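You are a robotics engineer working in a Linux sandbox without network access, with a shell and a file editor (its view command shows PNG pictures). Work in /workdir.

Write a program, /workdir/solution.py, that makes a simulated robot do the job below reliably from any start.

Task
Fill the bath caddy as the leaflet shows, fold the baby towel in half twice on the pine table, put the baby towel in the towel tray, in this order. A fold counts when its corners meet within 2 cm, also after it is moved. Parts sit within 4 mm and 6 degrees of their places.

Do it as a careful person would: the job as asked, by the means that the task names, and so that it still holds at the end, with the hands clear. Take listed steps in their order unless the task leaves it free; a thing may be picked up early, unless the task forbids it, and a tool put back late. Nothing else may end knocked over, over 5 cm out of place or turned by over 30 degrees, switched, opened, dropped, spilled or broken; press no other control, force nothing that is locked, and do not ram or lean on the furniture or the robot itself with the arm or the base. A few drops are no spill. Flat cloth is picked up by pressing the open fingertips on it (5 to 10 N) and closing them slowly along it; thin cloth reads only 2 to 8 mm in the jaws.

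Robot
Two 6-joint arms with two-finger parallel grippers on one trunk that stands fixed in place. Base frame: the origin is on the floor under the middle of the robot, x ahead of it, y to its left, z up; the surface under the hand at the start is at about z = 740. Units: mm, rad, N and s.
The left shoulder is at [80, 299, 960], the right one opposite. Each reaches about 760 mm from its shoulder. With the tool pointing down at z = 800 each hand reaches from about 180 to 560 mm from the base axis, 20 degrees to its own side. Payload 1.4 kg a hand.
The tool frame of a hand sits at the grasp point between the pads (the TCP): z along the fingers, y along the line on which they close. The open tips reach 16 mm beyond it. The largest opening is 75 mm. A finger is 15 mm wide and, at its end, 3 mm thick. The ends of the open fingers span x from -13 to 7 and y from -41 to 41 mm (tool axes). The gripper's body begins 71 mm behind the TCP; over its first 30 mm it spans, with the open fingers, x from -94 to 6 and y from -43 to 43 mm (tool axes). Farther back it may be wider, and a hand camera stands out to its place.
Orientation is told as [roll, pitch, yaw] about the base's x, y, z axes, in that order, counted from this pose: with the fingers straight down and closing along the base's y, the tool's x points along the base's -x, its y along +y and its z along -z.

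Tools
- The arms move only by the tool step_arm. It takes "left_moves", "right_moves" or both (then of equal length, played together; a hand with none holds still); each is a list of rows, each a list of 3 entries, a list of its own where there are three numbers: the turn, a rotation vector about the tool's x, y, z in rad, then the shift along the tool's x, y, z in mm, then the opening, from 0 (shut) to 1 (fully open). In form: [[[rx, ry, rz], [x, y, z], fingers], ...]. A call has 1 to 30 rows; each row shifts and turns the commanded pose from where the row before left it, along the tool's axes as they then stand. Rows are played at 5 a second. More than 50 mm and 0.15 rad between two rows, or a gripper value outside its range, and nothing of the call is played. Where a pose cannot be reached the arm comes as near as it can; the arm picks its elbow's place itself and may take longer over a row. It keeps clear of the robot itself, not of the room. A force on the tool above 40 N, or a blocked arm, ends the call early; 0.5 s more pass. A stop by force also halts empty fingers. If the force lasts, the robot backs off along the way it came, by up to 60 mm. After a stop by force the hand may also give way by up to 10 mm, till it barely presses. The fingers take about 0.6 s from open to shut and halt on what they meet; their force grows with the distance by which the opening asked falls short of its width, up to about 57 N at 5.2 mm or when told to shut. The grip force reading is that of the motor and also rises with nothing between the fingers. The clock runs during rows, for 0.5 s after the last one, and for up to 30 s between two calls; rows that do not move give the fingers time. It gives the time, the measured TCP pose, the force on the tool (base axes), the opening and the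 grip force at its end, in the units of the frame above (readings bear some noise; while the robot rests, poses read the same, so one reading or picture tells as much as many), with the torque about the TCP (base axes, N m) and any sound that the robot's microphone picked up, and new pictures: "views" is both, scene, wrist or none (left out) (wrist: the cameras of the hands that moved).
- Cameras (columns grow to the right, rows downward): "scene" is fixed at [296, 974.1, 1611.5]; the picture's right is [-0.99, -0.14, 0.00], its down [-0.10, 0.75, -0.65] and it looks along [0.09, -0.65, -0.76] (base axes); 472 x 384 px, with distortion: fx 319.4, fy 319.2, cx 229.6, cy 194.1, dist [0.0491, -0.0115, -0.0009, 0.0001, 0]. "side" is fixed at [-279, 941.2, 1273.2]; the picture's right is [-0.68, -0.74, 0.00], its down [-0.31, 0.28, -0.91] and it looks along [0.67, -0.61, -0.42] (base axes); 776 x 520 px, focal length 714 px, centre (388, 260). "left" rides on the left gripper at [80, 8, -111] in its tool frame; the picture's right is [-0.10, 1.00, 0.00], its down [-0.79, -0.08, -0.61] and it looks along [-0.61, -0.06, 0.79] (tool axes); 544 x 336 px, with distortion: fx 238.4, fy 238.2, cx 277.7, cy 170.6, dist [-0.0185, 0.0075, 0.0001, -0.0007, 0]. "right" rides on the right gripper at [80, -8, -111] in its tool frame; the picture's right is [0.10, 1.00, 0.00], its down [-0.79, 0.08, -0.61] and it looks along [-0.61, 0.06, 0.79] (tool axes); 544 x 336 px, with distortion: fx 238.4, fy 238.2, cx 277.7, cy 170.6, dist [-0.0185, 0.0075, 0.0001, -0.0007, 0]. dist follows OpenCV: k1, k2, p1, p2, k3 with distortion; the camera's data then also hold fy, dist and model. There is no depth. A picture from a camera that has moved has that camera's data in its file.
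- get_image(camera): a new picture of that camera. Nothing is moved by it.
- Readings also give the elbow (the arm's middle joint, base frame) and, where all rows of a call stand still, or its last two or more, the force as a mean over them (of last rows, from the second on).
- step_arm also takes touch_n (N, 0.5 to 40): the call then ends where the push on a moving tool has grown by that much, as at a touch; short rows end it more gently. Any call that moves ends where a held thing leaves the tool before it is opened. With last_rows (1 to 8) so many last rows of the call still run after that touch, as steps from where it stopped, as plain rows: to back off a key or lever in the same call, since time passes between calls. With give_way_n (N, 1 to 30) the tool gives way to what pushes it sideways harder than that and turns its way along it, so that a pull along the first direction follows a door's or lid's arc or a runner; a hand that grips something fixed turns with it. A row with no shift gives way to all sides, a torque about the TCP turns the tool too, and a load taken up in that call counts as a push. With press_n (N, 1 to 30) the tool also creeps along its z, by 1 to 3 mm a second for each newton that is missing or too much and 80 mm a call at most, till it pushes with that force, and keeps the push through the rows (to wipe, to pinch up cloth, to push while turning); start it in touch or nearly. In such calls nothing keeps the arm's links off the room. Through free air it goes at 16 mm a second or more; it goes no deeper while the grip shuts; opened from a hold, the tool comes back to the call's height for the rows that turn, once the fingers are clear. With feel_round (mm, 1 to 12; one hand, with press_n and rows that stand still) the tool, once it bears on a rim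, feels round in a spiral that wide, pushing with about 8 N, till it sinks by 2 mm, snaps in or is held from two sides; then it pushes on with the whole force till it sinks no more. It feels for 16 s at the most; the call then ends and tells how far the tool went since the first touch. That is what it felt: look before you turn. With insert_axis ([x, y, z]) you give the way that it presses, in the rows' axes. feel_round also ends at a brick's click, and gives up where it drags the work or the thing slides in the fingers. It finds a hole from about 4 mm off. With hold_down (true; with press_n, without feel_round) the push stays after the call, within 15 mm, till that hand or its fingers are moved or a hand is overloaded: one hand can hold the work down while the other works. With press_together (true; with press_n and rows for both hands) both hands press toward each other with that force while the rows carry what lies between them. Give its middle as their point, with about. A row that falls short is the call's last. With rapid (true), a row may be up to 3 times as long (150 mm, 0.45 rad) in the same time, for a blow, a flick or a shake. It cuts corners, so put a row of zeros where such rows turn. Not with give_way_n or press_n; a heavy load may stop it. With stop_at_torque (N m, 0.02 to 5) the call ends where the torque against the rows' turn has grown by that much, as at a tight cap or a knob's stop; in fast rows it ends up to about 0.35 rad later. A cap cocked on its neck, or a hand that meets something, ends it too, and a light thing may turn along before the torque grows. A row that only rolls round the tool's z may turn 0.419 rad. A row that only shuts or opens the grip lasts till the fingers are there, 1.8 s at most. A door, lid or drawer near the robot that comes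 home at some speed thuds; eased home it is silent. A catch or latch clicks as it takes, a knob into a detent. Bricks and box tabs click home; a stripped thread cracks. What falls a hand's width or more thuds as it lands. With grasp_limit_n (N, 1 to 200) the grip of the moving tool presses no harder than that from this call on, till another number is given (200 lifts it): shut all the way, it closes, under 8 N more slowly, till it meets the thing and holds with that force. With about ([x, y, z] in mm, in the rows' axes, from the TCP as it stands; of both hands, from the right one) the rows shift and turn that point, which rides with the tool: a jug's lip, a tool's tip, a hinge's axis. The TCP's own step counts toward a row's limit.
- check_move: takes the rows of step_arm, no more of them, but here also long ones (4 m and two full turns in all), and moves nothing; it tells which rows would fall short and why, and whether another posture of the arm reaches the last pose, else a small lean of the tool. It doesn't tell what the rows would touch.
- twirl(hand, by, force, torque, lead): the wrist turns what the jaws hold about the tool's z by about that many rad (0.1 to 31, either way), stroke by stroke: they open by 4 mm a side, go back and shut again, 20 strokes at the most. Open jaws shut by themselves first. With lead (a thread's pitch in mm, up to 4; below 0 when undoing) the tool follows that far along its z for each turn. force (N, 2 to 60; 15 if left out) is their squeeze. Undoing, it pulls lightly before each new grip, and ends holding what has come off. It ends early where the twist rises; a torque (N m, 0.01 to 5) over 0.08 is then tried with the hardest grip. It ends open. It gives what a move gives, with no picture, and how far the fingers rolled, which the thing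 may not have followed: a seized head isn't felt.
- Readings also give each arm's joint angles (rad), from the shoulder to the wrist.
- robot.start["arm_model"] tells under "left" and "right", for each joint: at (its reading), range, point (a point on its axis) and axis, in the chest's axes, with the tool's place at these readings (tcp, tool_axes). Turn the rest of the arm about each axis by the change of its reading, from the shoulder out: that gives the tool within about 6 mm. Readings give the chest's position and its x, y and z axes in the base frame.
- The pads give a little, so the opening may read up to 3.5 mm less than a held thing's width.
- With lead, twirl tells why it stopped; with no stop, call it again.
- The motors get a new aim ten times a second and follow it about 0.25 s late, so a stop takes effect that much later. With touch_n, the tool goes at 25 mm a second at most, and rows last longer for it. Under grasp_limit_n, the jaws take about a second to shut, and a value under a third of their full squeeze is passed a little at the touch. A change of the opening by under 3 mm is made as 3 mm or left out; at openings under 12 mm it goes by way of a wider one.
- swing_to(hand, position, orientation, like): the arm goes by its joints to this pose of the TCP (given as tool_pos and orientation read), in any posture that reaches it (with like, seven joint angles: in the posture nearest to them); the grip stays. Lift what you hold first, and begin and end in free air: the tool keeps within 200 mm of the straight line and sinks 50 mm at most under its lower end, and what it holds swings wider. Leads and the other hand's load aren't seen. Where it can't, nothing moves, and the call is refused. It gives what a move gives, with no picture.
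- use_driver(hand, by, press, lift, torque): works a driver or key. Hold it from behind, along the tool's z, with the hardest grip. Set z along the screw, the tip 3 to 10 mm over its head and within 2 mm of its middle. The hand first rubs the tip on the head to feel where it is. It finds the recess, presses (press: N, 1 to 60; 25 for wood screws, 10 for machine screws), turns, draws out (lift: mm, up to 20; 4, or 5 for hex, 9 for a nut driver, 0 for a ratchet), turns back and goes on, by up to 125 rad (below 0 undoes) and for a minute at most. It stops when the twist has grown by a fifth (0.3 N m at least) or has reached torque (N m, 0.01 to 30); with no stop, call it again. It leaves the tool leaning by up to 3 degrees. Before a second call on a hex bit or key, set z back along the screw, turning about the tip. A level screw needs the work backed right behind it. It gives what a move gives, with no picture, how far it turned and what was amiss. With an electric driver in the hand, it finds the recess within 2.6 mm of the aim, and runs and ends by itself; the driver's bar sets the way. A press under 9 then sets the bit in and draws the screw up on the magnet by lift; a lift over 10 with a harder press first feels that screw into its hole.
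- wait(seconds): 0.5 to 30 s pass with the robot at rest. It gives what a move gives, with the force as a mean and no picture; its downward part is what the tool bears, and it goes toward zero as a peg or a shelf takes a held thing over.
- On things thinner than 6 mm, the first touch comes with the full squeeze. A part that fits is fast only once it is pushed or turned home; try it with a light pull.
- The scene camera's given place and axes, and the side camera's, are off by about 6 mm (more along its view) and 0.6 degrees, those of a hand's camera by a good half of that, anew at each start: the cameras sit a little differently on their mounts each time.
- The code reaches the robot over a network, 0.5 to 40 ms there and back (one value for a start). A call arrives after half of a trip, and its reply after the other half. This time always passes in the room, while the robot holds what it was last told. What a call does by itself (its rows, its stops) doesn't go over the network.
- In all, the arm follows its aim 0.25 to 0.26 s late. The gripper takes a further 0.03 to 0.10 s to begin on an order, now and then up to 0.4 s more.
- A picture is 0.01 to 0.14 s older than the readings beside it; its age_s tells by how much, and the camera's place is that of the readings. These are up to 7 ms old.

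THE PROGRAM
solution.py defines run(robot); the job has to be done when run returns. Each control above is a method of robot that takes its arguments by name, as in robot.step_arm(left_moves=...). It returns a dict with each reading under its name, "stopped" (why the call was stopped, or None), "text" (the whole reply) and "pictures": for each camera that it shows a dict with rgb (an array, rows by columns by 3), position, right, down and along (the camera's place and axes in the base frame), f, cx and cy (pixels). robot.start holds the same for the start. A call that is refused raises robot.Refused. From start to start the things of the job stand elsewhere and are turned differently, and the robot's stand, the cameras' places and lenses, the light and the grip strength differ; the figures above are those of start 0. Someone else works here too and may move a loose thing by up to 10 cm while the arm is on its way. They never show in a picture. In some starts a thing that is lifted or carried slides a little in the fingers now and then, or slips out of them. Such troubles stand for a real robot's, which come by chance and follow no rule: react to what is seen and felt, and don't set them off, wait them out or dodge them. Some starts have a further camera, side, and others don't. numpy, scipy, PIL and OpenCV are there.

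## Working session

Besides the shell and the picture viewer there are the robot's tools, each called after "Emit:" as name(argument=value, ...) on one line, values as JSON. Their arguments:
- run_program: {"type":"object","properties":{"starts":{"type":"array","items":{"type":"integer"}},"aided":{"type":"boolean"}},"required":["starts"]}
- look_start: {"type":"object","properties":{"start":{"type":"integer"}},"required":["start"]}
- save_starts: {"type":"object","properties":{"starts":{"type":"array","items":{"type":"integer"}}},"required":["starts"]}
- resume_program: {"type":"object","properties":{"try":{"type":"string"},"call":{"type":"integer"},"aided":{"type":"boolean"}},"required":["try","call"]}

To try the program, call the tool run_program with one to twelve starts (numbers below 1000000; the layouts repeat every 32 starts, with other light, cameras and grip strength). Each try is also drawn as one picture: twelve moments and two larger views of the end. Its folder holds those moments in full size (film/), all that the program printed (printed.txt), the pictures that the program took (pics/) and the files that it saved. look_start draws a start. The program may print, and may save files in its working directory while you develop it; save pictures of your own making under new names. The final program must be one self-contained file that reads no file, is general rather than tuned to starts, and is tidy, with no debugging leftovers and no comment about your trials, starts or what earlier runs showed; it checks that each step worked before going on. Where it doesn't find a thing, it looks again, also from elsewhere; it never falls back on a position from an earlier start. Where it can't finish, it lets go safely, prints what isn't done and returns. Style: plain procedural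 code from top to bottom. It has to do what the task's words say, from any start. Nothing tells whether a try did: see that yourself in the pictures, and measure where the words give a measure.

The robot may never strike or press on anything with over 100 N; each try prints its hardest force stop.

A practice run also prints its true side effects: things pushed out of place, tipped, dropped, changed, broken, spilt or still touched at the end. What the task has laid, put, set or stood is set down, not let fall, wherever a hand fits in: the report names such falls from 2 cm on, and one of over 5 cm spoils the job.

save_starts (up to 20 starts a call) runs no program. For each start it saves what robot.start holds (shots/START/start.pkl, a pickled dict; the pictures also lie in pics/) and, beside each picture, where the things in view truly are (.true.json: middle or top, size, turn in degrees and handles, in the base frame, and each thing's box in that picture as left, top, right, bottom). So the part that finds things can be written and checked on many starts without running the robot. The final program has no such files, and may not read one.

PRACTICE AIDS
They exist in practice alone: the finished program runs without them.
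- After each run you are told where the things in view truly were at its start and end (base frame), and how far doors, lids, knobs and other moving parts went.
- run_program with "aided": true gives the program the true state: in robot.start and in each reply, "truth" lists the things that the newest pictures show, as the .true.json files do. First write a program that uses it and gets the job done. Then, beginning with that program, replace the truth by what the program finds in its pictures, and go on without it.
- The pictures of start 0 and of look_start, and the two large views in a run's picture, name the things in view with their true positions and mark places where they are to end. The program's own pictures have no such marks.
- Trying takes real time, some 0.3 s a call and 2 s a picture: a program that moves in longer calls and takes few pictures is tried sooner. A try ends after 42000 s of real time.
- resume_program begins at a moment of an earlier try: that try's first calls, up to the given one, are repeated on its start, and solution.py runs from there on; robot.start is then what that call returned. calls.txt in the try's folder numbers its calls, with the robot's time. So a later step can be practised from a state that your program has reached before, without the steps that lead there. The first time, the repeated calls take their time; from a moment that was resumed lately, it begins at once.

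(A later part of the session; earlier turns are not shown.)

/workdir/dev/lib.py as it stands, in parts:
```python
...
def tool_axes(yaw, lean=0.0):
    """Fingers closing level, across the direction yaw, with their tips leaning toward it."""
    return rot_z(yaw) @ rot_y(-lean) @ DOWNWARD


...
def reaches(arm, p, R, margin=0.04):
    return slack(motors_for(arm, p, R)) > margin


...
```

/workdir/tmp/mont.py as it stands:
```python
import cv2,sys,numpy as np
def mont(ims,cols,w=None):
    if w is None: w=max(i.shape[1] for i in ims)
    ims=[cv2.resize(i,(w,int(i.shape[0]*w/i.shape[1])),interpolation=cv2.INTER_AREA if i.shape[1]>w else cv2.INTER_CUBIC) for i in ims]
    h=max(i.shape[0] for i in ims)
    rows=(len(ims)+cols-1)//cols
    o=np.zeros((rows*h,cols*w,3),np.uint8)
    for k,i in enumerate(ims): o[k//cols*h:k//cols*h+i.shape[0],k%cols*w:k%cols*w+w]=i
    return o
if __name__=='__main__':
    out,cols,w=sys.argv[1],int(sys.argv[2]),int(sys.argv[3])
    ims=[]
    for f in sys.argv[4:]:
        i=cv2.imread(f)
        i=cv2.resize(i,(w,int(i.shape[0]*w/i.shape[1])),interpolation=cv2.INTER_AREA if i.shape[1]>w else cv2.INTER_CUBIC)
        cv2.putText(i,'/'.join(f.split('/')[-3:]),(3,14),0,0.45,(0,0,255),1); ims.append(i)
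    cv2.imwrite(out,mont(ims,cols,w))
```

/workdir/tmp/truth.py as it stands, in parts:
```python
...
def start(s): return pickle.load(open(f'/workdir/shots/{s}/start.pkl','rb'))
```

Emit:
run_program(starts=[34,35,38,40,43,44,16,18,52,53,60,31], aided=true)

```text
start 34: the program ran to its end; ended at 103 s after 65 calls; force stops 0; side effects: none; picture: runs/044_start34/film.png
truly, at the start (base frame, mm): bath caddy middle [464.0, 318.0, 760.0], turned -92.0 degrees; bath foam bottle middle [516.0, 555.0, 802.0], turned -66.0 degrees; shampoo bottle middle [469.0, 700.0, 799.0], turned 146.0 degrees; body milk bottle middle [608.0, 455.0, 794.0], turned -162.0 degrees; massage oil bottle middle [320.0, 694.0, 789.0], turned 178.0 degrees; caddy divider middle [361.0, 597.0, 769.0], turned -87.0 degrees; caddy divider middle [364.0, 545.0, 769.0], turned -87.0 degrees; baby soap middle [285.0, 625.0, 752.0], turned -90.0 degrees; cream jar middle [309.0, 470.0, 763.0], turned -91.0 degrees; little duck middle [300.0, 370.0, 764.0], turned 152.0 degrees; baby hairbrush middle [275.0, 222.0, 805.0], turned -104.0 degrees; bath thermometer middle [336.0, 210.0, 797.0], turned -104.0 degrees; baby towel middle [433.0, 31.0, 745.0], its own corners [[263.0, 159.0, 743.0], [266.0, -101.0, 743.0], [602.0, -75.0, 743.0], [602.0, 152.0, 743.0]], 94% lying open; pine table top [595.0, 200.0, 740.0], turned -90.0 degrees; towel tray top [483.0, -239.0, 744.0], turned -100.0 degrees; brush block middle [306.0, 217.0, 756.0], turned -104.0 degrees
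truly, at the end (base frame, mm): bath caddy middle [464.0, 318.0, 760.0], turned -92.0 degrees; bath foam bottle middle [516.0, 555.0, 802.0], turned -66.0 degrees; shampoo bottle middle [469.0, 700.0, 799.0], turned 146.0 degrees; body milk bottle middle [608.0, 455.0, 794.0], turned -162.0 degrees; massage oil bottle middle [320.0, 694.0, 789.0], turned 178.0 degrees; caddy divider middle [361.0, 597.0, 769.0], turned -87.0 degrees; caddy divider middle [364.0, 545.0, 769.0], turned -87.0 degrees; baby soap middle [285.0, 625.0, 752.0], turned -90.0 degrees; cream jar middle [309.0, 470.0, 763.0], turned -91.0 degrees; little duck middle [300.0, 370.0, 764.0], turned 152.0 degrees; baby hairbrush middle [275.0, 222.0, 805.0], turned -104.0 degrees; bath thermometer middle [336.0, 210.0, 797.0], turned -104.0 degrees; baby towel middle [433.0, 31.0, 745.0], its own corners [[263.0, 159.0, 743.0], [266.0, -101.0, 743.0], [602.0, -75.0, 743.0], [602.0, 152.0, 743.0]], 94% lying open; pine table top [595.0, 200.0, 740.0], turned -90.0 degrees; towel tray top [483.0, -239.0, 744.0], turned -100.0 degrees; brush block middle [306.0, 217.0, 756.0], turned -104.0 degrees

start 35: the program ran to its end; ended at 93 s after 56 calls; force stops 0; side effects: none; picture: runs/044_start35/film.png
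truly, at the start (base frame, mm): bath caddy middle [525.0, 221.0, 760.0], turned -88.0 degrees; bath foam bottle middle [228.0, 512.0, 802.0], turned 176.0 degrees; shampoo bottle middle [561.0, 429.0, 799.0], turned -72.0 degrees; body milk bottle middle [395.0, 593.0, 794.0], turned 116.0 degrees; massage oil bottle middle [314.0, 379.0, 789.0], turned 35.0 degrees; caddy divider middle [341.0, 504.0, 769.0], turned -97.0 degrees; caddy divider middle [335.0, 453.0, 769.0], turned -97.0 degrees; baby soap middle [361.0, 318.0, 752.0], turned -180.0 degrees; cream jar middle [604.0, 506.0, 763.0], turned 50.0 degrees; little duck middle [446.0, 480.0, 764.0], turned 122.0 degrees; baby hairbrush middle [338.0, 252.0, 805.0], turned -92.0 degrees; bath thermometer middle [400.0, 252.0, 797.0], turned -92.0 degrees; baby towel middle [435.0, -43.0, 745.0], its own corners [[257.0, 74.0, 743.0], [277.0, -184.0, 743.0], [610.0, -137.0, 743.0], [596.0, 87.0, 746.0]], 96% lying open; pine table top [595.0, 100.0, 740.0], turned -90.0 degrees; towel tray top [447.0, -371.0, 744.0], turned -53.0 degrees; slotted block middle [338.0, 479.0, 750.0], turned -97.0 degrees
truly, at the end (base frame, mm): bath caddy middle [525.0, 221.0, 760.0], turned -88.0 degrees; bath foam bottle middle [228.0, 512.0, 802.0], turned 176.0 degrees; shampoo bottle middle [561.0, 429.0, 799.0], turned -72.0 degrees; body milk bottle middle [395.0, 593.0, 794.0], turned 116.0 degrees; massage oil bottle middle [314.0, 379.0, 789.0], turned 35.0 degrees; caddy divider middle [341.0, 504.0, 769.0], turned -97.0 degrees; caddy divider middle [335.0, 453.0, 769.0], turned -97.0 degrees; baby soap middle [361.0, 318.0, 752.0], turned -180.0 degrees; cream jar middle [604.0, 506.0, 763.0], turned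 50.0 degrees; little duck middle [446.0, 480.0, 764.0], turned 122.0 degrees; baby hairbrush middle [338.0, 252.0, 805.0], turned -92.0 degrees; bath thermometer middle [400.0, 252.0, 797.0], turned -92.0 degrees; baby towel middle [435.0, -43.0, 745.0], its own corners [[257.0, 74.0, 743.0], [277.0, -184.0, 743.0], [610.0, -137.0, 743.0], [596.0, 87.0, 746.0]], 96% lying open; pine table top [595.0, 100.0, 740.0], turned -90.0 degrees; towel tray top [447.0, -371.0, 744.0], turned -53.0 degrees; slotted block middle [338.0, 479.0, 750.0], turned -97.0 degrees

start 38: the program ran to its end; ended at 101 s after 63 calls; force stops 0; side effects: none; picture: runs/044_start38/film.png
truly, at the start (base frame, mm): bath caddy middle [474.0, 358.0, 760.0], turned 83.0 degrees; bath foam bottle middle [594.0, 589.0, 802.0], turned 166.0 degrees; shampoo bottle middle [546.0, 655.0, 799.0], turned 29.0 degrees; body milk bottle middle [494.0, 732.0, 794.0], turned -86.0 degrees; massage oil bottle middle [499.0, 593.0, 789.0], turned 119.0 degrees; caddy divider middle [320.0, 660.0, 769.0], turned -79.0 degrees; caddy divider middle [329.0, 609.0, 769.0], turned -79.0 degrees; baby soap middle [233.0, 658.0, 752.0], turned -117.0 degrees; cream jar middle [298.0, 346.0, 763.0], turned 42.0 degrees; little duck middle [308.0, 445.0, 764.0], turned -141.0 degrees; baby hairbrush middle [270.0, 245.0, 805.0], turned -118.0 degrees; bath thermometer middle [326.0, 218.0, 797.0], turned -118.0 degrees; baby towel middle [410.0, 50.0, 745.0], its own corners [[241.0, 178.0, 743.0], [243.0, -81.0, 743.0], [579.0, -56.0, 743.0], [579.0, 169.0, 743.0]], 97% lying open; pine table top [595.0, 200.0, 740.0], turned -90.0 degrees; towel tray top [469.0, -255.0, 744.0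], turned -92.0 degrees; slotted block middle [325.0, 635.0, 750.0], turned -79.0 degrees
truly, at the end (base frame, mm): bath caddy middle [474.0, 358.0, 760.0], turned 83.0 degrees; bath foam bottle middle [594.0, 589.0, 802.0], turned 166.0 degrees; shampoo bottle middle [546.0, 655.0, 799.0], turned 29.0 degrees; body milk bottle middle [494.0, 732.0, 794.0], turned -86.0 degrees; massage oil bottle middle [499.0, 593.0, 789.0], turned 119.0 degrees; caddy divider middle [320.0, 660.0, 769.0], turned -79.0 degrees; caddy divider middle [329.0, 609.0, 769.0], turned -79.0 degrees; baby soap middle [233.0, 658.0, 752.0], turned -117.0 degrees; cream jar middle [298.0, 346.0, 763.0], turned 42.0 degrees; little duck middle [308.0, 445.0, 764.0], turned -141.0 degrees; baby hairbrush middle [270.0, 245.0, 805.0], turned -118.0 degrees; bath thermometer middle [326.0, 218.0, 797.0], turned -118.0 degrees; baby towel middle [410.0, 50.0, 745.0], its own corners [[241.0, 178.0, 743.0], [243.0, -81.0, 743.0], [579.0, -56.0, 743.0], [579.0, 169.0, 743.0]], 97% lying open; pine table top [595.0, 200.0, 740.0], turned -90.0 degrees; towel tray top [469.0, -255.0, 744.0], turned -92.0 degrees; towel tray middle [469.0, -255.0, 754.0], turned -92.0 degrees

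start 40: the program ran to its end; ended at 104 s after 66 calls; force stops 0; side effects: none; picture: runs/044_start40/film.png
truly, at the start (base frame, mm): bath caddy middle [609.0, 425.0, 760.0], turned -110.0 degrees; bath foam bottle middle [429.0, 813.0, 802.0], turned -140.0 degrees; shampoo bottle middle [636.0, 680.0, 799.0], turned -35.0 degrees; body milk bottle middle [454.0, 548.0, 794.0], turned 171.0 degrees; massage oil bottle middle [529.0, 692.0, 789.0], turned -123.0 degrees; caddy divider middle [377.0, 646.0, 769.0], turned -93.0 degrees; caddy divider middle [374.0, 594.0, 769.0], turned -93.0 degrees; baby soap middle [436.0, 396.0, 752.0], turned -131.0 degrees; cream jar middle [512.0, 810.0, 763.0], turned 98.0 degrees; little duck middle [370.0, 494.0, 764.0], turned 167.0 degrees; baby hairbrush middle [387.0, 281.0, 805.0], turned -73.0 degrees; bath thermometer middle [446.0, 302.0, 797.0], turned -73.0 degrees; baby towel middle [490.0, 90.0, 745.0], its own corners [[313.0, 207.0, 743.0], [332.0, -51.0, 743.0], [665.0, -5.0, 743.0], [651.0, 220.0, 743.0]], 96% lying open; pine table top [695.0, 250.0, 740.0], turned -90.0 degrees; towel tray top [477.0, -176.0, 744.0], turned -101.0 degrees; slotted block middle [376.0, 620.0, 750.0], turned -93.0 degrees
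truly, at the end (base frame, mm): bath caddy middle [609.0, 425.0, 760.0], turned -110.0 degrees; bath foam bottle middle [429.0, 813.0, 802.0], turned -140.0 degrees; shampoo bottle middle [636.0, 680.0, 799.0], turned -35.0 degrees; body milk bottle middle [454.0, 548.0, 794.0], turned 171.0 degrees; massage oil bottle middle [529.0, 692.0, 789.0], turned -123.0 degrees; caddy divider middle [377.0, 646.0, 769.0], turned -93.0 degrees; caddy divider middle [374.0, 594.0, 769.0], turned -93.0 degrees; baby soap middle [436.0, 396.0, 752.0], turned -131.0 degrees; cream jar middle [512.0, 810.0, 763.0], turned 98.0 degrees; little duck middle [370.0, 494.0, 764.0], turned 167.0 degrees; baby hairbrush middle [387.0, 281.0, 805.0], turned -73.0 degrees; bath thermometer middle [446.0, 302.0, 797.0], turned -73.0 degrees; baby towel middle [490.0, 90.0, 745.0], its own corners [[313.0, 207.0, 743.0], [332.0, -51.0, 743.0], [665.0, -5.0, 743.0], [651.0, 220.0, 743.0]], 96% lying open; pine table top [695.0, 250.0, 740.0], turned -90.0 degrees; towel tray top [477.0, -176.0, 744.0], turned -101.0 degrees; brush block middle [416.0, 293.0, 756.0], turned -73.0 degrees

start 43: the program ran to its end; ended at 104 s after 69 calls; force stops 0; side effects: none; picture: runs/044_start43/film.png
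truly, at the start (base frame, mm): bath caddy middle [606.0, 350.0, 760.0], turned -90.0 degrees; bath foam bottle middle [449.0, 554.0, 802.0], turned 113.0 degrees; shampoo bottle middle [614.0, 670.0, 799.0], turned -124.0 degrees; body milk bottle middle [303.0, 633.0, 794.0], turned 131.0 degrees; massage oil bottle middle [478.0, 221.0, 789.0], turned -81.0 degrees; caddy divider middle [321.0, 496.0, 769.0], turned -61.0 degrees; caddy divider middle [346.0, 451.0, 769.0], turned -61.0 degrees; baby soap middle [550.0, 559.0, 752.0], turned 12.0 degrees; cream jar middle [345.0, 342.0, 763.0], turned -174.0 degrees; little duck middle [487.0, 451.0, 764.0], turned 87.0 degrees; baby hairbrush middle [330.0, 195.0, 805.0], turned -91.0 degrees; bath thermometer middle [392.0, 197.0, 797.0], turned -91.0 degrees; baby towel middle [428.0, 9.0, 745.0], its own corners [[259.0, 138.0, 743.0], [260.0, -122.0, 743.0], [596.0, -98.0, 743.0], [597.0, 128.0, 743.0]], 94% lying open; pine table top [645.0, 150.0, 740.0], turned -90.0 degrees; towel tray top [526.0, -322.0, 744.0], turned -116.0 degrees; slotted block middle [333.0, 474.0, 750.0], turned -61.0 degrees
truly, at the end (base frame, mm): bath caddy middle [606.0, 350.0, 760.0], turned -90.0 degrees; bath foam bottle middle [449.0, 554.0, 802.0], turned 113.0 degrees; shampoo bottle middle [614.0, 670.0, 799.0], turned -124.0 degrees; body milk bottle middle [303.0, 633.0, 794.0], turned 131.0 degrees; massage oil bottle middle [478.0, 221.0, 789.0], turned -81.0 degrees; caddy divider middle [321.0, 496.0, 769.0], turned -61.0 degrees; caddy divider middle [346.0, 451.0, 769.0], turned -61.0 degrees; baby soap middle [550.0, 559.0, 752.0], turned 12.0 degrees; cream jar middle [345.0, 342.0, 763.0], turned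 -174.0 degrees; little duck middle [487.0, 451.0, 764.0], turned 87.0 degrees; baby hairbrush middle [330.0, 195.0, 805.0], turned -91.0 degrees; bath thermometer middle [392.0, 197.0, 797.0], turned -91.0 degrees; baby towel middle [428.0, 9.0, 745.0], its own corners [[259.0, 138.0, 743.0], [260.0, -122.0, 743.0], [596.0, -98.0, 743.0], [597.0, 128.0, 743.0]], 94% lying open; pine table top [645.0, 150.0, 740.0], turned -90.0 degrees; towel tray top [526.0, -322.0, 744.0], turned -116.0 degrees; slotted block middle [333.0, 474.0, 750.0], turned -61.0 degrees

start 44: the program ran to its end; ended at 130 s after 81 calls; force stops 0; side effects: none; picture: runs/044_start44/film.png
truly, at the start (base frame, mm): bath caddy middle [484.0, 403.0, 760.0], turned 88.0 degrees; bath foam bottle middle [523.0, 753.0, 802.0], turned 4.0 degrees; shampoo bottle middle [447.0, 830.0, 799.0], turned -149.0 degrees; body milk bottle middle [346.0, 830.0, 794.0], turned 177.0 degrees; massage oil bottle middle [540.0, 575.0, 789.0], turned -28.0 degrees; caddy divider middle [381.0, 669.0, 769.0], turned -87.0 degrees; caddy divider middle [384.0, 618.0, 769.0], turned -87.0 degrees; baby soap middle [271.0, 674.0, 752.0], turned -137.0 degrees; cream jar middle [339.0, 517.0, 763.0], turned 33.0 degrees; little duck middle [244.0, 572.0, 764.0], turned 155.0 degrees; baby hairbrush middle [219.0, 346.0, 805.0], turned -121.0 degrees; bath thermometer middle [274.0, 317.0, 797.0], turned -121.0 degrees; baby towel middle [360.0, 100.0, 745.0], its own corners [[191.0, 228.0, 743.0], [193.0, -31.0, 743.0], [529.0, -6.0, 743.0], [529.0, 219.0, 743.0]], 97% lying open; pine table top [545.0, 250.0, 740.0], turned -90.0 degrees; towel tray top [343.0, -177.0, 744.0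], turned -110.0 degrees; towel tray middle [343.0, -177.0, 754.0], turned -110.0 degrees
truly, at the end (base frame, mm): bath caddy middle [484.0, 403.0, 760.0], turned 88.0 degrees; bath foam bottle middle [523.0, 753.0, 802.0], turned 4.0 degrees; shampoo bottle middle [447.0, 830.0, 799.0], turned -149.0 degrees; body milk bottle middle [346.0, 830.0, 794.0], turned 177.0 degrees; massage oil bottle middle [540.0, 575.0, 789.0], turned -28.0 degrees; caddy divider middle [381.0, 669.0, 769.0], turned -87.0 degrees; caddy divider middle [384.0, 618.0, 769.0], turned -87.0 degrees; baby soap middle [271.0, 674.0, 752.0], turned -137.0 degrees; cream jar middle [339.0, 517.0, 763.0], turned 33.0 degrees; little duck middle [244.0, 572.0, 764.0], turned 155.0 degrees; baby hairbrush middle [219.0, 346.0, 805.0], turned -121.0 degrees; bath thermometer middle [274.0, 317.0, 797.0], turned -121.0 degrees; baby towel middle [360.0, 100.0, 745.0], its own corners [[191.0, 228.0, 743.0], [193.0, -31.0, 743.0], [529.0, -6.0, 743.0], [529.0, 219.0, 743.0]], 97% lying open; pine table top [545.0, 250.0, 740.0], turned -90.0 degrees; towel tray top [343.0, -177.0, 744.0], turned -110.0 degrees; brush block middle [247.0, 333.0, 756.0], turned -121.0 degrees

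start 16: the program ran to its end; ended at 106 s after 66 calls; force stops 0; side effects: none; picture: runs/044_start16/film.png
truly, at the start (base frame, mm): bath caddy middle [459.0, 358.0, 760.0], turned -90.0 degrees; bath foam bottle middle [621.0, 452.0, 802.0], turned 52.0 degrees; shampoo bottle middle [592.0, 746.0, 799.0], turned 73.0 degrees; body milk bottle middle [487.0, 626.0, 794.0], turned -32.0 degrees; massage oil bottle middle [596.0, 293.0, 789.0], turned 146.0 degrees; caddy divider middle [256.0, 553.0, 769.0], turned -95.0 degrees; caddy divider middle [252.0, 501.0, 769.0], turned -95.0 degrees; baby soap middle [403.0, 670.0, 752.0], turned -67.0 degrees; cream jar middle [277.0, 382.0, 763.0], turned -47.0 degrees; little duck middle [257.0, 289.0, 764.0], turned -164.0 degrees; baby hairbrush middle [251.0, 212.0, 805.0], turned -97.0 degrees; bath thermometer middle [313.0, 208.0, 797.0], turned -97.0 degrees; baby towel middle [385.0, 44.0, 745.0], its own corners [[207.0, 161.0, 743.0], [227.0, -98.0, 743.0], [560.0, -51.0, 743.0], [546.0, 175.0, 743.0]], 96% lying open; pine table top [595.0, 200.0, 740.0], turned -90.0 degrees; towel tray top [419.0, -216.0, 744.0], turned -92.0 degrees; brush block middle [282.0, 212.0, 756.0], turned -97.0 degrees
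truly, at the end (base frame, mm): bath caddy middle [459.0, 358.0, 760.0], turned -90.0 degrees; bath foam bottle middle [621.0, 452.0, 802.0], turned 52.0 degrees; shampoo bottle middle [592.0, 746.0, 799.0], turned 73.0 degrees; body milk bottle middle [487.0, 626.0, 794.0], turned -32.0 degrees; massage oil bottle middle [596.0, 293.0, 789.0], turned 146.0 degrees; caddy divider middle [256.0, 553.0, 769.0], turned -95.0 degrees; caddy divider middle [252.0, 501.0, 769.0], turned -95.0 degrees; baby soap middle [403.0, 670.0, 752.0], turned -67.0 degrees; cream jar middle [277.0, 382.0, 763.0], turned -47.0 degrees; little duck middle [257.0, 289.0, 764.0], turned -164.0 degrees; baby hairbrush middle [251.0, 212.0, 805.0], turned -97.0 degrees; bath thermometer middle [313.0, 208.0, 797.0], turned -97.0 degrees; baby towel middle [385.0, 44.0, 745.0], its own corners [[207.0, 161.0, 743.0], [227.0, -98.0, 743.0], [560.0, -51.0, 743.0], [546.0, 175.0, 743.0]], 96% lying open; pine table top [595.0, 200.0, 740.0], turned -90.0 degrees; towel tray top [419.0, -216.0, 744.0], turned -92.0 degrees; slotted block middle [254.0, 527.0, 750.0], turned -95.0 degrees

start 18: the program ran to its end; ended at 97 s after 59 calls; force stops 0; side effects: none; picture: runs/044_start18/film.png
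truly, at the start (base frame, mm): bath caddy middle [492.0, 425.0, 760.0], turned -98.0 degrees; bath foam bottle middle [597.0, 729.0, 802.0], turned 87.0 degrees; shampoo bottle middle [433.0, 609.0, 799.0], turned -11.0 degrees; body milk bottle middle [359.0, 558.0, 794.0], turned -136.0 degrees; massage oil bottle middle [365.0, 407.0, 789.0], turned 169.0 degrees; caddy divider middle [317.0, 724.0, 769.0], turned -87.0 degrees; caddy divider middle [319.0, 672.0, 769.0], turned -87.0 degrees; baby soap middle [217.0, 711.0, 752.0], turned 177.0 degrees; cream jar middle [215.0, 570.0, 763.0], turned 36.0 degrees; little duck middle [253.0, 446.0, 764.0], turned -166.0 degrees; baby hairbrush middle [203.0, 316.0, 805.0], turned -70.0 degrees; bath thermometer middle [260.0, 340.0, 797.0], turned -70.0 degrees; baby towel middle [384.0, 155.0, 745.0], its own corners [[211.0, 279.0, 743.0], [220.0, 19.0, 743.0], [555.0, 53.0, 743.0], [550.0, 279.0, 743.0]], 95% lying open; pine table top [545.0, 300.0, 740.0], turned -90.0 degrees; towel tray top [381.0, -110.0, 744.0], turned -76.0 degrees; towel tray middle [381.0, -110.0, 754.0], turned -76.0 degrees
truly, at the end (base frame, mm): bath caddy middle [492.0, 425.0, 760.0], turned -98.0 degrees; bath foam bottle middle [597.0, 729.0, 802.0], turned 87.0 degrees; shampoo bottle middle [433.0, 609.0, 799.0], turned -11.0 degrees; body milk bottle middle [359.0, 558.0, 794.0], turned -136.0 degrees; massage oil bottle middle [365.0, 407.0, 789.0], turned 169.0 degrees; caddy divider middle [317.0, 724.0, 769.0], turned -87.0 degrees; caddy divider middle [319.0, 672.0, 769.0], turned -87.0 degrees; baby soap middle [217.0, 711.0, 752.0], turned 177.0 degrees; cream jar middle [215.0, 570.0, 763.0], turned 36.0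 degrees; little duck middle [253.0, 446.0, 764.0], turned -166.0 degrees; baby hairbrush middle [203.0, 316.0, 805.0], turned -70.0 degrees; bath thermometer middle [260.0, 340.0, 797.0], turned -70.0 degrees; baby towel middle [384.0, 155.0, 745.0], its own corners [[211.0, 279.0, 743.0], [220.0, 19.0, 743.0], [555.0, 53.0, 743.0], [550.0, 279.0, 743.0]], 95% lying open; pine table top [545.0, 300.0, 740.0], turned -90.0 degrees; towel tray top [381.0, -110.0, 744.0], turned -76.0 degrees; brush block middle [231.0, 329.0, 756.0], turned -70.0 degrees

start 52: the program ran to its end; ended at 92 s after 59 calls; force stops 0; side effects: none; picture: runs/044_start52/film.png
truly, at the start (base frame, mm): bath caddy middle [529.0, 210.0, 760.0], turned -75.0 degrees; bath foam bottle middle [444.0, 414.0, 802.0], turned 134.0 degrees; shampoo bottle middle [536.0, 462.0, 799.0], turned -142.0 degrees; body milk bottle middle [675.0, 499.0, 794.0], turned -14.0 degrees; massage oil bottle middle [287.0, 279.0, 789.0], turned 171.0 degrees; caddy divider middle [338.0, 492.0, 769.0], turned -91.0 degrees; caddy divider middle [336.0, 440.0, 769.0], turned -91.0 degrees; baby soap middle [563.0, 586.0, 752.0], turned 81.0 degrees; cream jar middle [352.0, 350.0, 763.0], turned 124.0 degrees; little duck middle [377.0, 270.0, 764.0], turned -147.0 degrees; baby hairbrush middle [293.0, 188.0, 805.0], turned -93.0 degrees; bath thermometer middle [355.0, 188.0, 797.0], turned -93.0 degrees; baby towel middle [475.0, -85.0, 745.0], its own corners [[309.0, 48.0, 743.0], [305.0, -212.0, 743.0], [641.0, -196.0, 743.0], [647.0, 30.0, 743.0]], 96% lying open; pine table top [645.0, 50.0, 740.0], turned -90.0 degrees; towel tray top [532.0, -398.0, 744.0], turned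 -62.0 degrees; brush block middle [324.0, 189.0, 756.0], turned -93.0 degrees
truly, at the end (base frame, mm): bath caddy middle [529.0, 210.0, 760.0], turned -75.0 degrees; bath foam bottle middle [444.0, 414.0, 802.0], turned 134.0 degrees; shampoo bottle middle [536.0, 462.0, 799.0], turned -142.0 degrees; body milk bottle middle [675.0, 499.0, 794.0], turned -14.0 degrees; massage oil bottle middle [287.0, 279.0, 789.0], turned 171.0 degrees; caddy divider middle [338.0, 492.0, 769.0], turned -91.0 degrees; caddy divider middle [336.0, 440.0, 769.0], turned -91.0 degrees; baby soap middle [563.0, 586.0, 752.0], turned 81.0 degrees; cream jar middle [352.0, 350.0, 763.0], turned 124.0 degrees; little duck middle [377.0, 270.0, 764.0], turned -147.0 degrees; baby hairbrush middle [293.0, 188.0, 805.0], turned -93.0 degrees; bath thermometer middle [355.0, 188.0, 797.0], turned -93.0 degrees; baby towel middle [475.0, -85.0, 745.0], its own corners [[309.0, 48.0, 743.0], [305.0, -212.0, 743.0], [641.0, -196.0, 743.0], [647.0, 30.0, 743.0]], 96% lying open; pine table top [645.0, 50.0, 740.0], turned -90.0 degrees; towel tray top [532.0, -398.0, 744.0], turned -62.0 degrees; slotted block middle [337.0, 466.0, 750.0], turned -91.0 degrees

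start 53: the program ran to its end; ended at 112 s after 74 calls; force stops 0; side effects: none; picture: runs/044_start53/film.png
truly, at the start (base frame, mm): bath caddy middle [409.0, 308.0, 760.0], turned -90.0 degrees; bath foam bottle middle [290.0, 719.0, 802.0], turned -15.0 degrees; shampoo bottle middle [548.0, 436.0, 799.0], turned -82.0 degrees; body milk bottle middle [240.0, 444.0, 794.0], turned 23.0 degrees; massage oil bottle middle [522.0, 636.0, 789.0], turned -36.0 degrees; caddy divider middle [236.0, 581.0, 769.0], turned -99.0 degrees; caddy divider middle [228.0, 530.0, 769.0], turned -99.0 degrees; baby soap middle [392.0, 517.0, 752.0], turned 110.0 degrees; cream jar middle [256.0, 334.0, 763.0], turned -106.0 degrees; little duck middle [585.0, 277.0, 764.0], turned 37.0 degrees; baby hairbrush middle [206.0, 245.0, 805.0], turned -111.0 degrees; bath thermometer middle [265.0, 226.0, 797.0], turned -111.0 degrees; baby towel middle [413.0, 6.0, 745.0], its own corners [[237.0, 126.0, 743.0], [253.0, -133.0, 743.0], [587.0, -92.0, 743.0], [576.0, 134.0, 743.0]], 96% lying open; pine table top [545.0, 150.0, 740.0], turned -90.0 degrees; towel tray top [383.0, -286.0, 744.0], turned -119.0 degrees; slotted block middle [232.0, 556.0, 750.0], turned -99.0 degrees
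truly, at the end (base frame, mm): bath caddy middle [409.0, 308.0, 760.0], turned -90.0 degrees; bath foam bottle middle [290.0, 719.0, 802.0], turned -15.0 degrees; shampoo bottle middle [548.0, 436.0, 799.0], turned -82.0 degrees; body milk bottle middle [240.0, 444.0, 794.0], turned 23.0 degrees; massage oil bottle middle [522.0, 636.0, 789.0], turned -36.0 degrees; caddy divider middle [236.0, 581.0, 769.0], turned -99.0 degrees; caddy divider middle [228.0, 530.0, 769.0], turned -99.0 degrees; baby soap middle [392.0, 517.0, 752.0], turned 110.0 degrees; cream jar middle [256.0, 334.0, 763.0], turned -106.0 degrees; little duck middle [585.0, 277.0, 764.0], turned 37.0 degrees; baby hairbrush middle [206.0, 245.0, 805.0], turned -111.0 degrees; bath thermometer middle [265.0, 226.0, 797.0], turned -111.0 degrees; baby towel middle [413.0, 6.0, 745.0], its own corners [[237.0, 126.0, 743.0], [253.0, -133.0, 743.0], [587.0, -92.0, 743.0], [576.0, 134.0, 743.0]], 96% lying open; pine table top [545.0, 150.0, 740.0], turned -90.0 degrees; towel tray top [383.0, -286.0, 744.0], turned -119.0 degrees; towel tray middle [383.0, -286.0, 754.0], turned -119.0 degrees

start 60: the program ran to its end; ended at 106 s after 68 calls; force stops 0; side effects: none; picture: runs/044_start60/film.png
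truly, at the start (base frame, mm): bath caddy middle [468.0, 341.0, 760.0], turned -98.0 degrees; bath foam bottle middle [236.0, 372.0, 802.0], turned 175.0 degrees; shampoo bottle middle [548.0, 657.0, 799.0], turned -170.0 degrees; body milk bottle middle [384.0, 655.0, 794.0], turned 90.0 degrees; massage oil bottle middle [594.0, 375.0, 789.0], turned 36.0 degrees; caddy divider middle [283.0, 513.0, 769.0], turned -59.0 degrees; caddy divider middle [310.0, 468.0, 769.0], turned -59.0 degrees; baby soap middle [409.0, 570.0, 752.0], turned 123.0 degrees; cream jar middle [588.0, 537.0, 763.0], turned -4.0 degrees; little duck middle [300.0, 386.0, 764.0], turned 72.0 degrees; baby hairbrush middle [273.0, 200.0, 805.0], turned -78.0 degrees; bath thermometer middle [333.0, 216.0, 797.0], turned -78.0 degrees; baby towel middle [475.0, -8.0, 745.0], its own corners [[303.0, 117.0, 743.0], [310.0, -142.0, 743.0], [645.0, -112.0, 743.0], [642.0, 115.0, 743.0]], 97% lying open; pine table top [595.0, 150.0, 740.0], turned -90.0 degrees; towel tray top [457.0, -313.0, 744.0], turned -94.0 degrees; slotted block middle [296.0, 490.0, 750.0], turned -59.0 degrees
truly, at the end (base frame, mm): bath caddy middle [468.0, 341.0, 760.0], turned -98.0 degrees; bath foam bottle middle [236.0, 372.0, 802.0], turned 175.0 degrees; shampoo bottle middle [548.0, 657.0, 799.0], turned -170.0 degrees; body milk bottle middle [384.0, 655.0, 794.0], turned 90.0 degrees; massage oil bottle middle [594.0, 375.0, 789.0], turned 36.0 degrees; caddy divider middle [283.0, 513.0, 769.0], turned -59.0 degrees; caddy divider middle [310.0, 468.0, 769.0], turned -59.0 degrees; baby soap middle [409.0, 570.0, 752.0], turned 123.0 degrees; cream jar middle [588.0, 537.0, 763.0], turned -4.0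 degrees; little duck middle [300.0, 386.0, 764.0], turned 72.0 degrees; baby hairbrush middle [273.0, 200.0, 805.0], turned -78.0 degrees; bath thermometer middle [333.0, 216.0, 797.0], turned -78.0 degrees; baby towel middle [475.0, -8.0, 745.0], its own corners [[303.0, 117.0, 743.0], [310.0, -142.0, 743.0], [645.0, -112.0, 743.0], [642.0, 115.0, 743.0]], 97% lying open; pine table top [595.0, 150.0, 740.0], turned -90.0 degrees; towel tray top [457.0, -313.0, 744.0], turned -94.0 degrees; slotted block middle [296.0, 490.0, 750.0], turned -59.0 degrees

start 31: the program ran to its end; ended at 105 s after 69 calls; force stops 0; side effects: none; picture: runs/044_start31/film.png
truly, at the start (base frame, mm): bath caddy middle [509.0, 408.0, 760.0], turned -90.0 degrees; bath foam bottle middle [723.0, 521.0, 802.0], turned 11.0 degrees; shampoo bottle middle [512.0, 754.0, 799.0], turned -78.0 degrees; body milk bottle middle [631.0, 451.0, 794.0], turned 102.0 degrees; massage oil bottle middle [339.0, 673.0, 789.0], turned -131.0 degrees; caddy divider middle [443.0, 653.0, 769.0], turned -120.0 degrees; caddy divider middle [417.0, 607.0, 769.0], turned -120.0 degrees; baby soap middle [578.0, 628.0, 752.0], turned 126.0 degrees; cream jar middle [303.0, 498.0, 763.0], turned -23.0 degrees; little duck middle [382.0, 453.0, 764.0], turned -96.0 degrees; baby hairbrush middle [327.0, 341.0, 805.0], turned -98.0 degrees; bath thermometer middle [389.0, 334.0, 797.0], turned -98.0 degrees; baby towel middle [475.0, 118.0, 745.0], its own corners [[301.0, 240.0, 743.0], [313.0, -19.0, 743.0], [647.0, 18.0, 743.0], [640.0, 244.0, 743.0]], 95% lying open; pine table top [645.0, 250.0, 740.0], turned -90.0 degrees; towel tray top [560.0, -205.0, 744.0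], turned -59.0 degrees; slotted block middle [430.0, 630.0, 750.0], turned -120.0 degrees
truly, at the end (base frame, mm): bath caddy middle [509.0, 408.0, 760.0], turned -90.0 degrees; bath foam bottle middle [723.0, 521.0, 802.0], turned 11.0 degrees; shampoo bottle middle [512.0, 754.0, 799.0], turned -78.0 degrees; body milk bottle middle [631.0, 451.0, 794.0], turned 102.0 degrees; massage oil bottle middle [339.0, 673.0, 789.0], turned -131.0 degrees; caddy divider middle [443.0, 653.0, 769.0], turned -120.0 degrees; caddy divider middle [417.0, 607.0, 769.0], turned -120.0 degrees; baby soap middle [578.0, 628.0, 752.0], turned 126.0 degrees; cream jar middle [303.0, 498.0, 763.0], turned -23.0 degrees; little duck middle [382.0, 453.0, 764.0], turned -96.0 degrees; baby hairbrush middle [327.0, 341.0, 805.0], turned -98.0 degrees; bath thermometer middle [389.0, 334.0, 797.0], turned -98.0 degrees; baby towel middle [475.0, 118.0, 745.0], its own corners [[301.0, 240.0, 743.0], [313.0, -19.0, 743.0], [647.0, 18.0, 743.0], [640.0, 244.0, 743.0]], 95% lying open; pine table top [645.0, 250.0, 740.0], turned -90.0 degrees; towel tray top [560.0, -205.0, 744.0], turned -59.0 degrees; brush block middle [358.0, 339.0, 756.0], turned -98.0 degrees
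```

```bash
cd /workdir; for d in $(ls -d runs/* | tail -12); do echo $d; cut -c1-110 $d/log.txt | grep -v '^ '; done
```

```text
runs/044_start16
L [ 0.4 -9.9  8.4 73.   9.9 29.9] [18.7  0.2 -4.2] [  80.     6.  -111.3] [[ 0.7  2.7 -2.8 -0.1 -0.8  1.2]
R [-10.2  12.3  -6.  -11.2  39.9 -48.8] [-14.9   6.9   1.6] [  81.4   -8.2 -114.2] [[ 1.7 -1.5 -0.1 -1.8  1.  
mark 52
no s0
no s1
no s2
no s5
no r0
no r1
no r2
runs/044_start18
L [  1.5   0.3  14.7 -41.6  11.4 -48.8] [-4.5  3.4  8.5] [  81.1   10.  -103.2] [[ 1.   1.3 -1.5  0.6  1.   0.
R [ -4.7  22.8 -22.8  -9.8 -10.4  22.9] [-5.5 -4.8  3.4] [  86.2   -4.5 -110.8] [[ 1.1 -0.4 -2.6 -2.7 -0.8  0.
mark 51
no s0
no s1
no s2
no s3
no s4
no s5
no t1
no r0
no r1
runs/044_start31
L [  1.2  -7.6  10.5  68.7  61.9 -60.3] [18.7 12.1 -1. ] [  77.6    7.2 -109.1] [[ 0.4  0.6 -2.4 -3.3 -2.5 -2.
R [-16.3  22.4 -13.7  18.5   2.1   7. ] [-5.4  0.2  3.1] [  79.6   -9.2 -111.4] [[ 0.8 -0.5 -7.5 -0.5 -1.1  0.
mark 52
no s0
no s1
no s2
no s5
no r0
no r1
runs/044_start34
L [ 1.   0.9 -3.6 50.8 62.7 -2.1] [10.7  9.8 -0.5] [  84.5    4.9 -114.6] [[ 0.4  0.8  0.6 -0.6 -0.8  0.5]
R [-22.4  24.3   8.2 -79.8  11.5 -62.9] [-30.1   5.9  13. ] [  83.7  -11.3 -109.9] [[ 0.9 -2.4 -4.9 -2.6 -0.1 
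mark 51
no s0
no s1
no s2
no s5
no r0
no r1
no r2
runs/044_start35
L [ -0.3   2.4   1.5 -13.1 -27.5 -40.4] [-2.2 -2.6  3.4] [  84.5   13.2 -113.4] [[ 1.9  1.6 -3.2 -1.9  0.  -0.
R [  8.6  19.8 -12.8 -64.8  24.5 -83. ] [-16.8   1.1   7.3] [  79.2   -8.6 -108.6] [[ 0.6  0.2 -4.2 -1.6 -2.  
mark 51
no s0
no s1
no s2
no s3
no s4
no s5
no t1
no r0
no r1
no r2
runs/044_start38
L [ -0.2  -2.3  -4.6   3.4  -6.9 -79.4] [-1.3  2.3  0.1] [  78.3   11.2 -104.8] [[ 0.4  1.8 -4.  -1.4 -0.1  0.
R [ -0.6  20.6  -4.6  15.2  11.2 -32.7] [ 1.2 -1.4  6.3] [  75.6   -7.9 -109.3] [[ 2.1 -0.7 -1.7 -3.5 -2.9  1.
mark 52
no s0
no s1
no s2
no s3
no s4
no s5
no t1
no r1
runs/044_start40
L [ -0.1   6.8   7.4 -39.1  -7.7  -3.5] [-5.5 -1.1  7.9] [  81.4    6.2 -106.8] [[-0.3 -0.7 -3.  -4.6 -1.8 -0.
R [ 17.8  14.4 -17.4  44.2  60.4 -58.5] [10.9  5.5 -0.1] [  79.5   -6.1 -112.4] [[ 0.3  1.1 -5.9 -1.9 -0.5 -0.
mark 52
no s0
no s1
no s2
no s3
no s4
no s5
no t1
runs/044_start43
L [ -0.3  -9.    4.9  96.8 -25.1  48.5] [23.1 -6.  -4. ] [  79.3    7.6 -109.5] [[ 1.3 -0.4 -3.1 -3.3 -1.  -0.
R [ -0.7  20.7   3.9 -39.2  15.8   7.3] [-7.8 -3.   9.8] [  81.9  -11.2 -111.4] [[ 2.1  0.4 -3.9 -4.7  1.  -1.
mark 52
no s0
no s1
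no s2
no s5
no r0
no r1
runs/044_start44
L [ -0.4   0.   -2.1  18.4 -24.4 -79.7] [ 3.5 -0.4 -1.9] [  82.1    7.4 -111.4] [[ 0.2  0.3 -1.5 -1.5 -0.2  1.
R [  5.6  25.1  -3.1  44.3  -5.8 -50.8] [16.6 -0.7  4.7] [  85.2   -6.5 -119.5] [[ 1.4 -0.9 -6.2 -2.4 -2.5 -0.
mark 64
no s0
no s1
no s2
no s3
no s4
no s5
runs/044_start52
L [ -2.6   4.   12.3 -29.7 -10.6 -20.2] [-2.   0.  10.2] [  81.7    5.3 -100.8] [[-1.3 -1.1 -1.3 -5.5 -2.3 -1.
R [-21.3  16.2  13.7 -70.2  14.5 -28. ] [-19.    7.   11.4] [  80.6   -7.2 -103.6] [[ 0.6 -1.2 -1.8 -0.4 -2.1 
mark 51
no s0
no s1
no s2
no s3
no s4
no s5
no r0
no r1
no r2
runs/044_start53
L [ -1.   -6.1   4.   58.2 -40.2 -16.6] [14.2 -5.4 -2. ] [  81.4    2.6 -113.7] [[ 0.3  0.6 -1.5 -1.9 -0.6 -2.
R [-26.4  30.8  -7.1  51.9 -57.1   3.9] [11.5 -8.9  6.4] [  82.7   -8.7 -110.8] [[-0.9 -2.5 -2.  -3.5 -2.4 -4.
mark 51
no s0
no s1
no s2
no s5
runs/044_start60
L [  1.   -2.6  13.1  14.8  30.1 -19.4] [7.8 5.3 3.4] [ 76.1   6.8 -99.1] [[ 1.3  2.  -3.7 -2.6  0.6 -0.7]
R [ -8.5   8.4  -0.5   0.9  43.3 -40. ] [-7.1  9.7  2.2] [  81.5   -5.2 -112.6] [[-1.4 -0.8 -4.5 -4.4 -2.2 -2.
mark 51
no s0
no s1
no s2
no s5
no r0
no r1
```

```bash
cd /workdir
python3 - <<'E'
import sys;sys.path[:0]=['/workdir/tmp','/workdir/dev']
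from lib import *
a=Record(side=1,offsets=np.zeros(6),shift=np.zeros(3))
print('z\\r ',*['%11d'%r for r in range(150,751,60)])
for z in(760,800,850,900,940,980,1020,1060):
    o=[]
    for r in range(150,751,60):
        ok=[l for l in np.arange(-1.2,1.9,.02) if reaches(a,[60+r,300,z],tool_axes(0,l),.06)]
        o.append('%5.2f:%5.2f'%(min(ok),max(ok)) if ok else '     -     ')
    print('%4d'%z,*o)
E
python3 - <<'E'
import sys,pickle,glob,cv2;sys.path[:0]=['/workdir/tmp','/workdir/dev']
from mont import mont
ims=[]
for d in sorted(glob.glob('runs/044*')):
    f=sorted(glob.glob(d+'/pics/*_left.png'))[1];i=cv2.imread(f);cv2.putText(i,d[9:],(3,20),0,.7,(0,0,255),2);ims.append(i)
cv2.imwrite('tmp/a.png',mont(ims,3))
E
```

```text
z\r          150         210         270         330         390         450         510         570         630         690         750
 760 -1.20: 0.34 -0.98: 0.56 -0.78: 0.84 -0.58: 1.04 -0.38: 1.16 -0.14: 1.26  0.12: 1.38  0.36: 1.50  0.62: 1.66  0.90: 1.88      -     
 800 -1.18: 0.44 -0.92: 0.64 -0.72: 0.86 -0.52: 1.14 -0.32: 1.22 -0.12: 1.32  0.14: 1.42  0.38: 1.54  0.62: 1.70  0.90: 1.88  1.34: 1.72
 850 -1.02: 0.70 -0.80: 0.80 -0.60: 0.96 -0.42: 1.22 -0.26: 1.34 -0.06: 1.42  0.18: 1.50  0.42: 1.60  0.66: 1.74  0.92: 1.88  1.30: 1.88
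 900 -0.78: 0.88 -0.60: 1.02 -0.44: 1.10 -0.30: 1.30 -0.14: 1.46  0.02: 1.52  0.24: 1.60  0.48: 1.68  0.72: 1.80  0.98: 1.88  1.32: 1.88
 940 -0.50: 0.96 -0.40: 1.22 -0.30: 1.26 -0.18: 1.40 -0.04: 1.56  0.10: 1.60  0.32: 1.66  0.54: 1.76  0.78: 1.86  1.02: 1.88  1.36: 1.88
 980 -0.20: 1.06 -0.20: 1.30 -0.14: 1.42 -0.06: 1.54  0.06: 1.68  0.20: 1.70  0.40: 1.76  0.62: 1.82  0.84: 1.88  1.08: 1.88  1.42: 1.88
1020  0.08: 1.16  0.02: 1.40  0.02: 1.58  0.08: 1.68  0.18: 1.78  0.30: 1.80  0.50: 1.84  0.70: 1.88  0.92: 1.88  1.16: 1.88  1.48: 1.88
1060  0.32: 1.28  0.22: 1.50  0.20: 1.74  0.22: 1.84  0.30: 1.88  0.40: 1.88  0.60: 1.88  0.80: 1.88  1.00: 1.88  1.24: 1.88  1.58: 1.88
```

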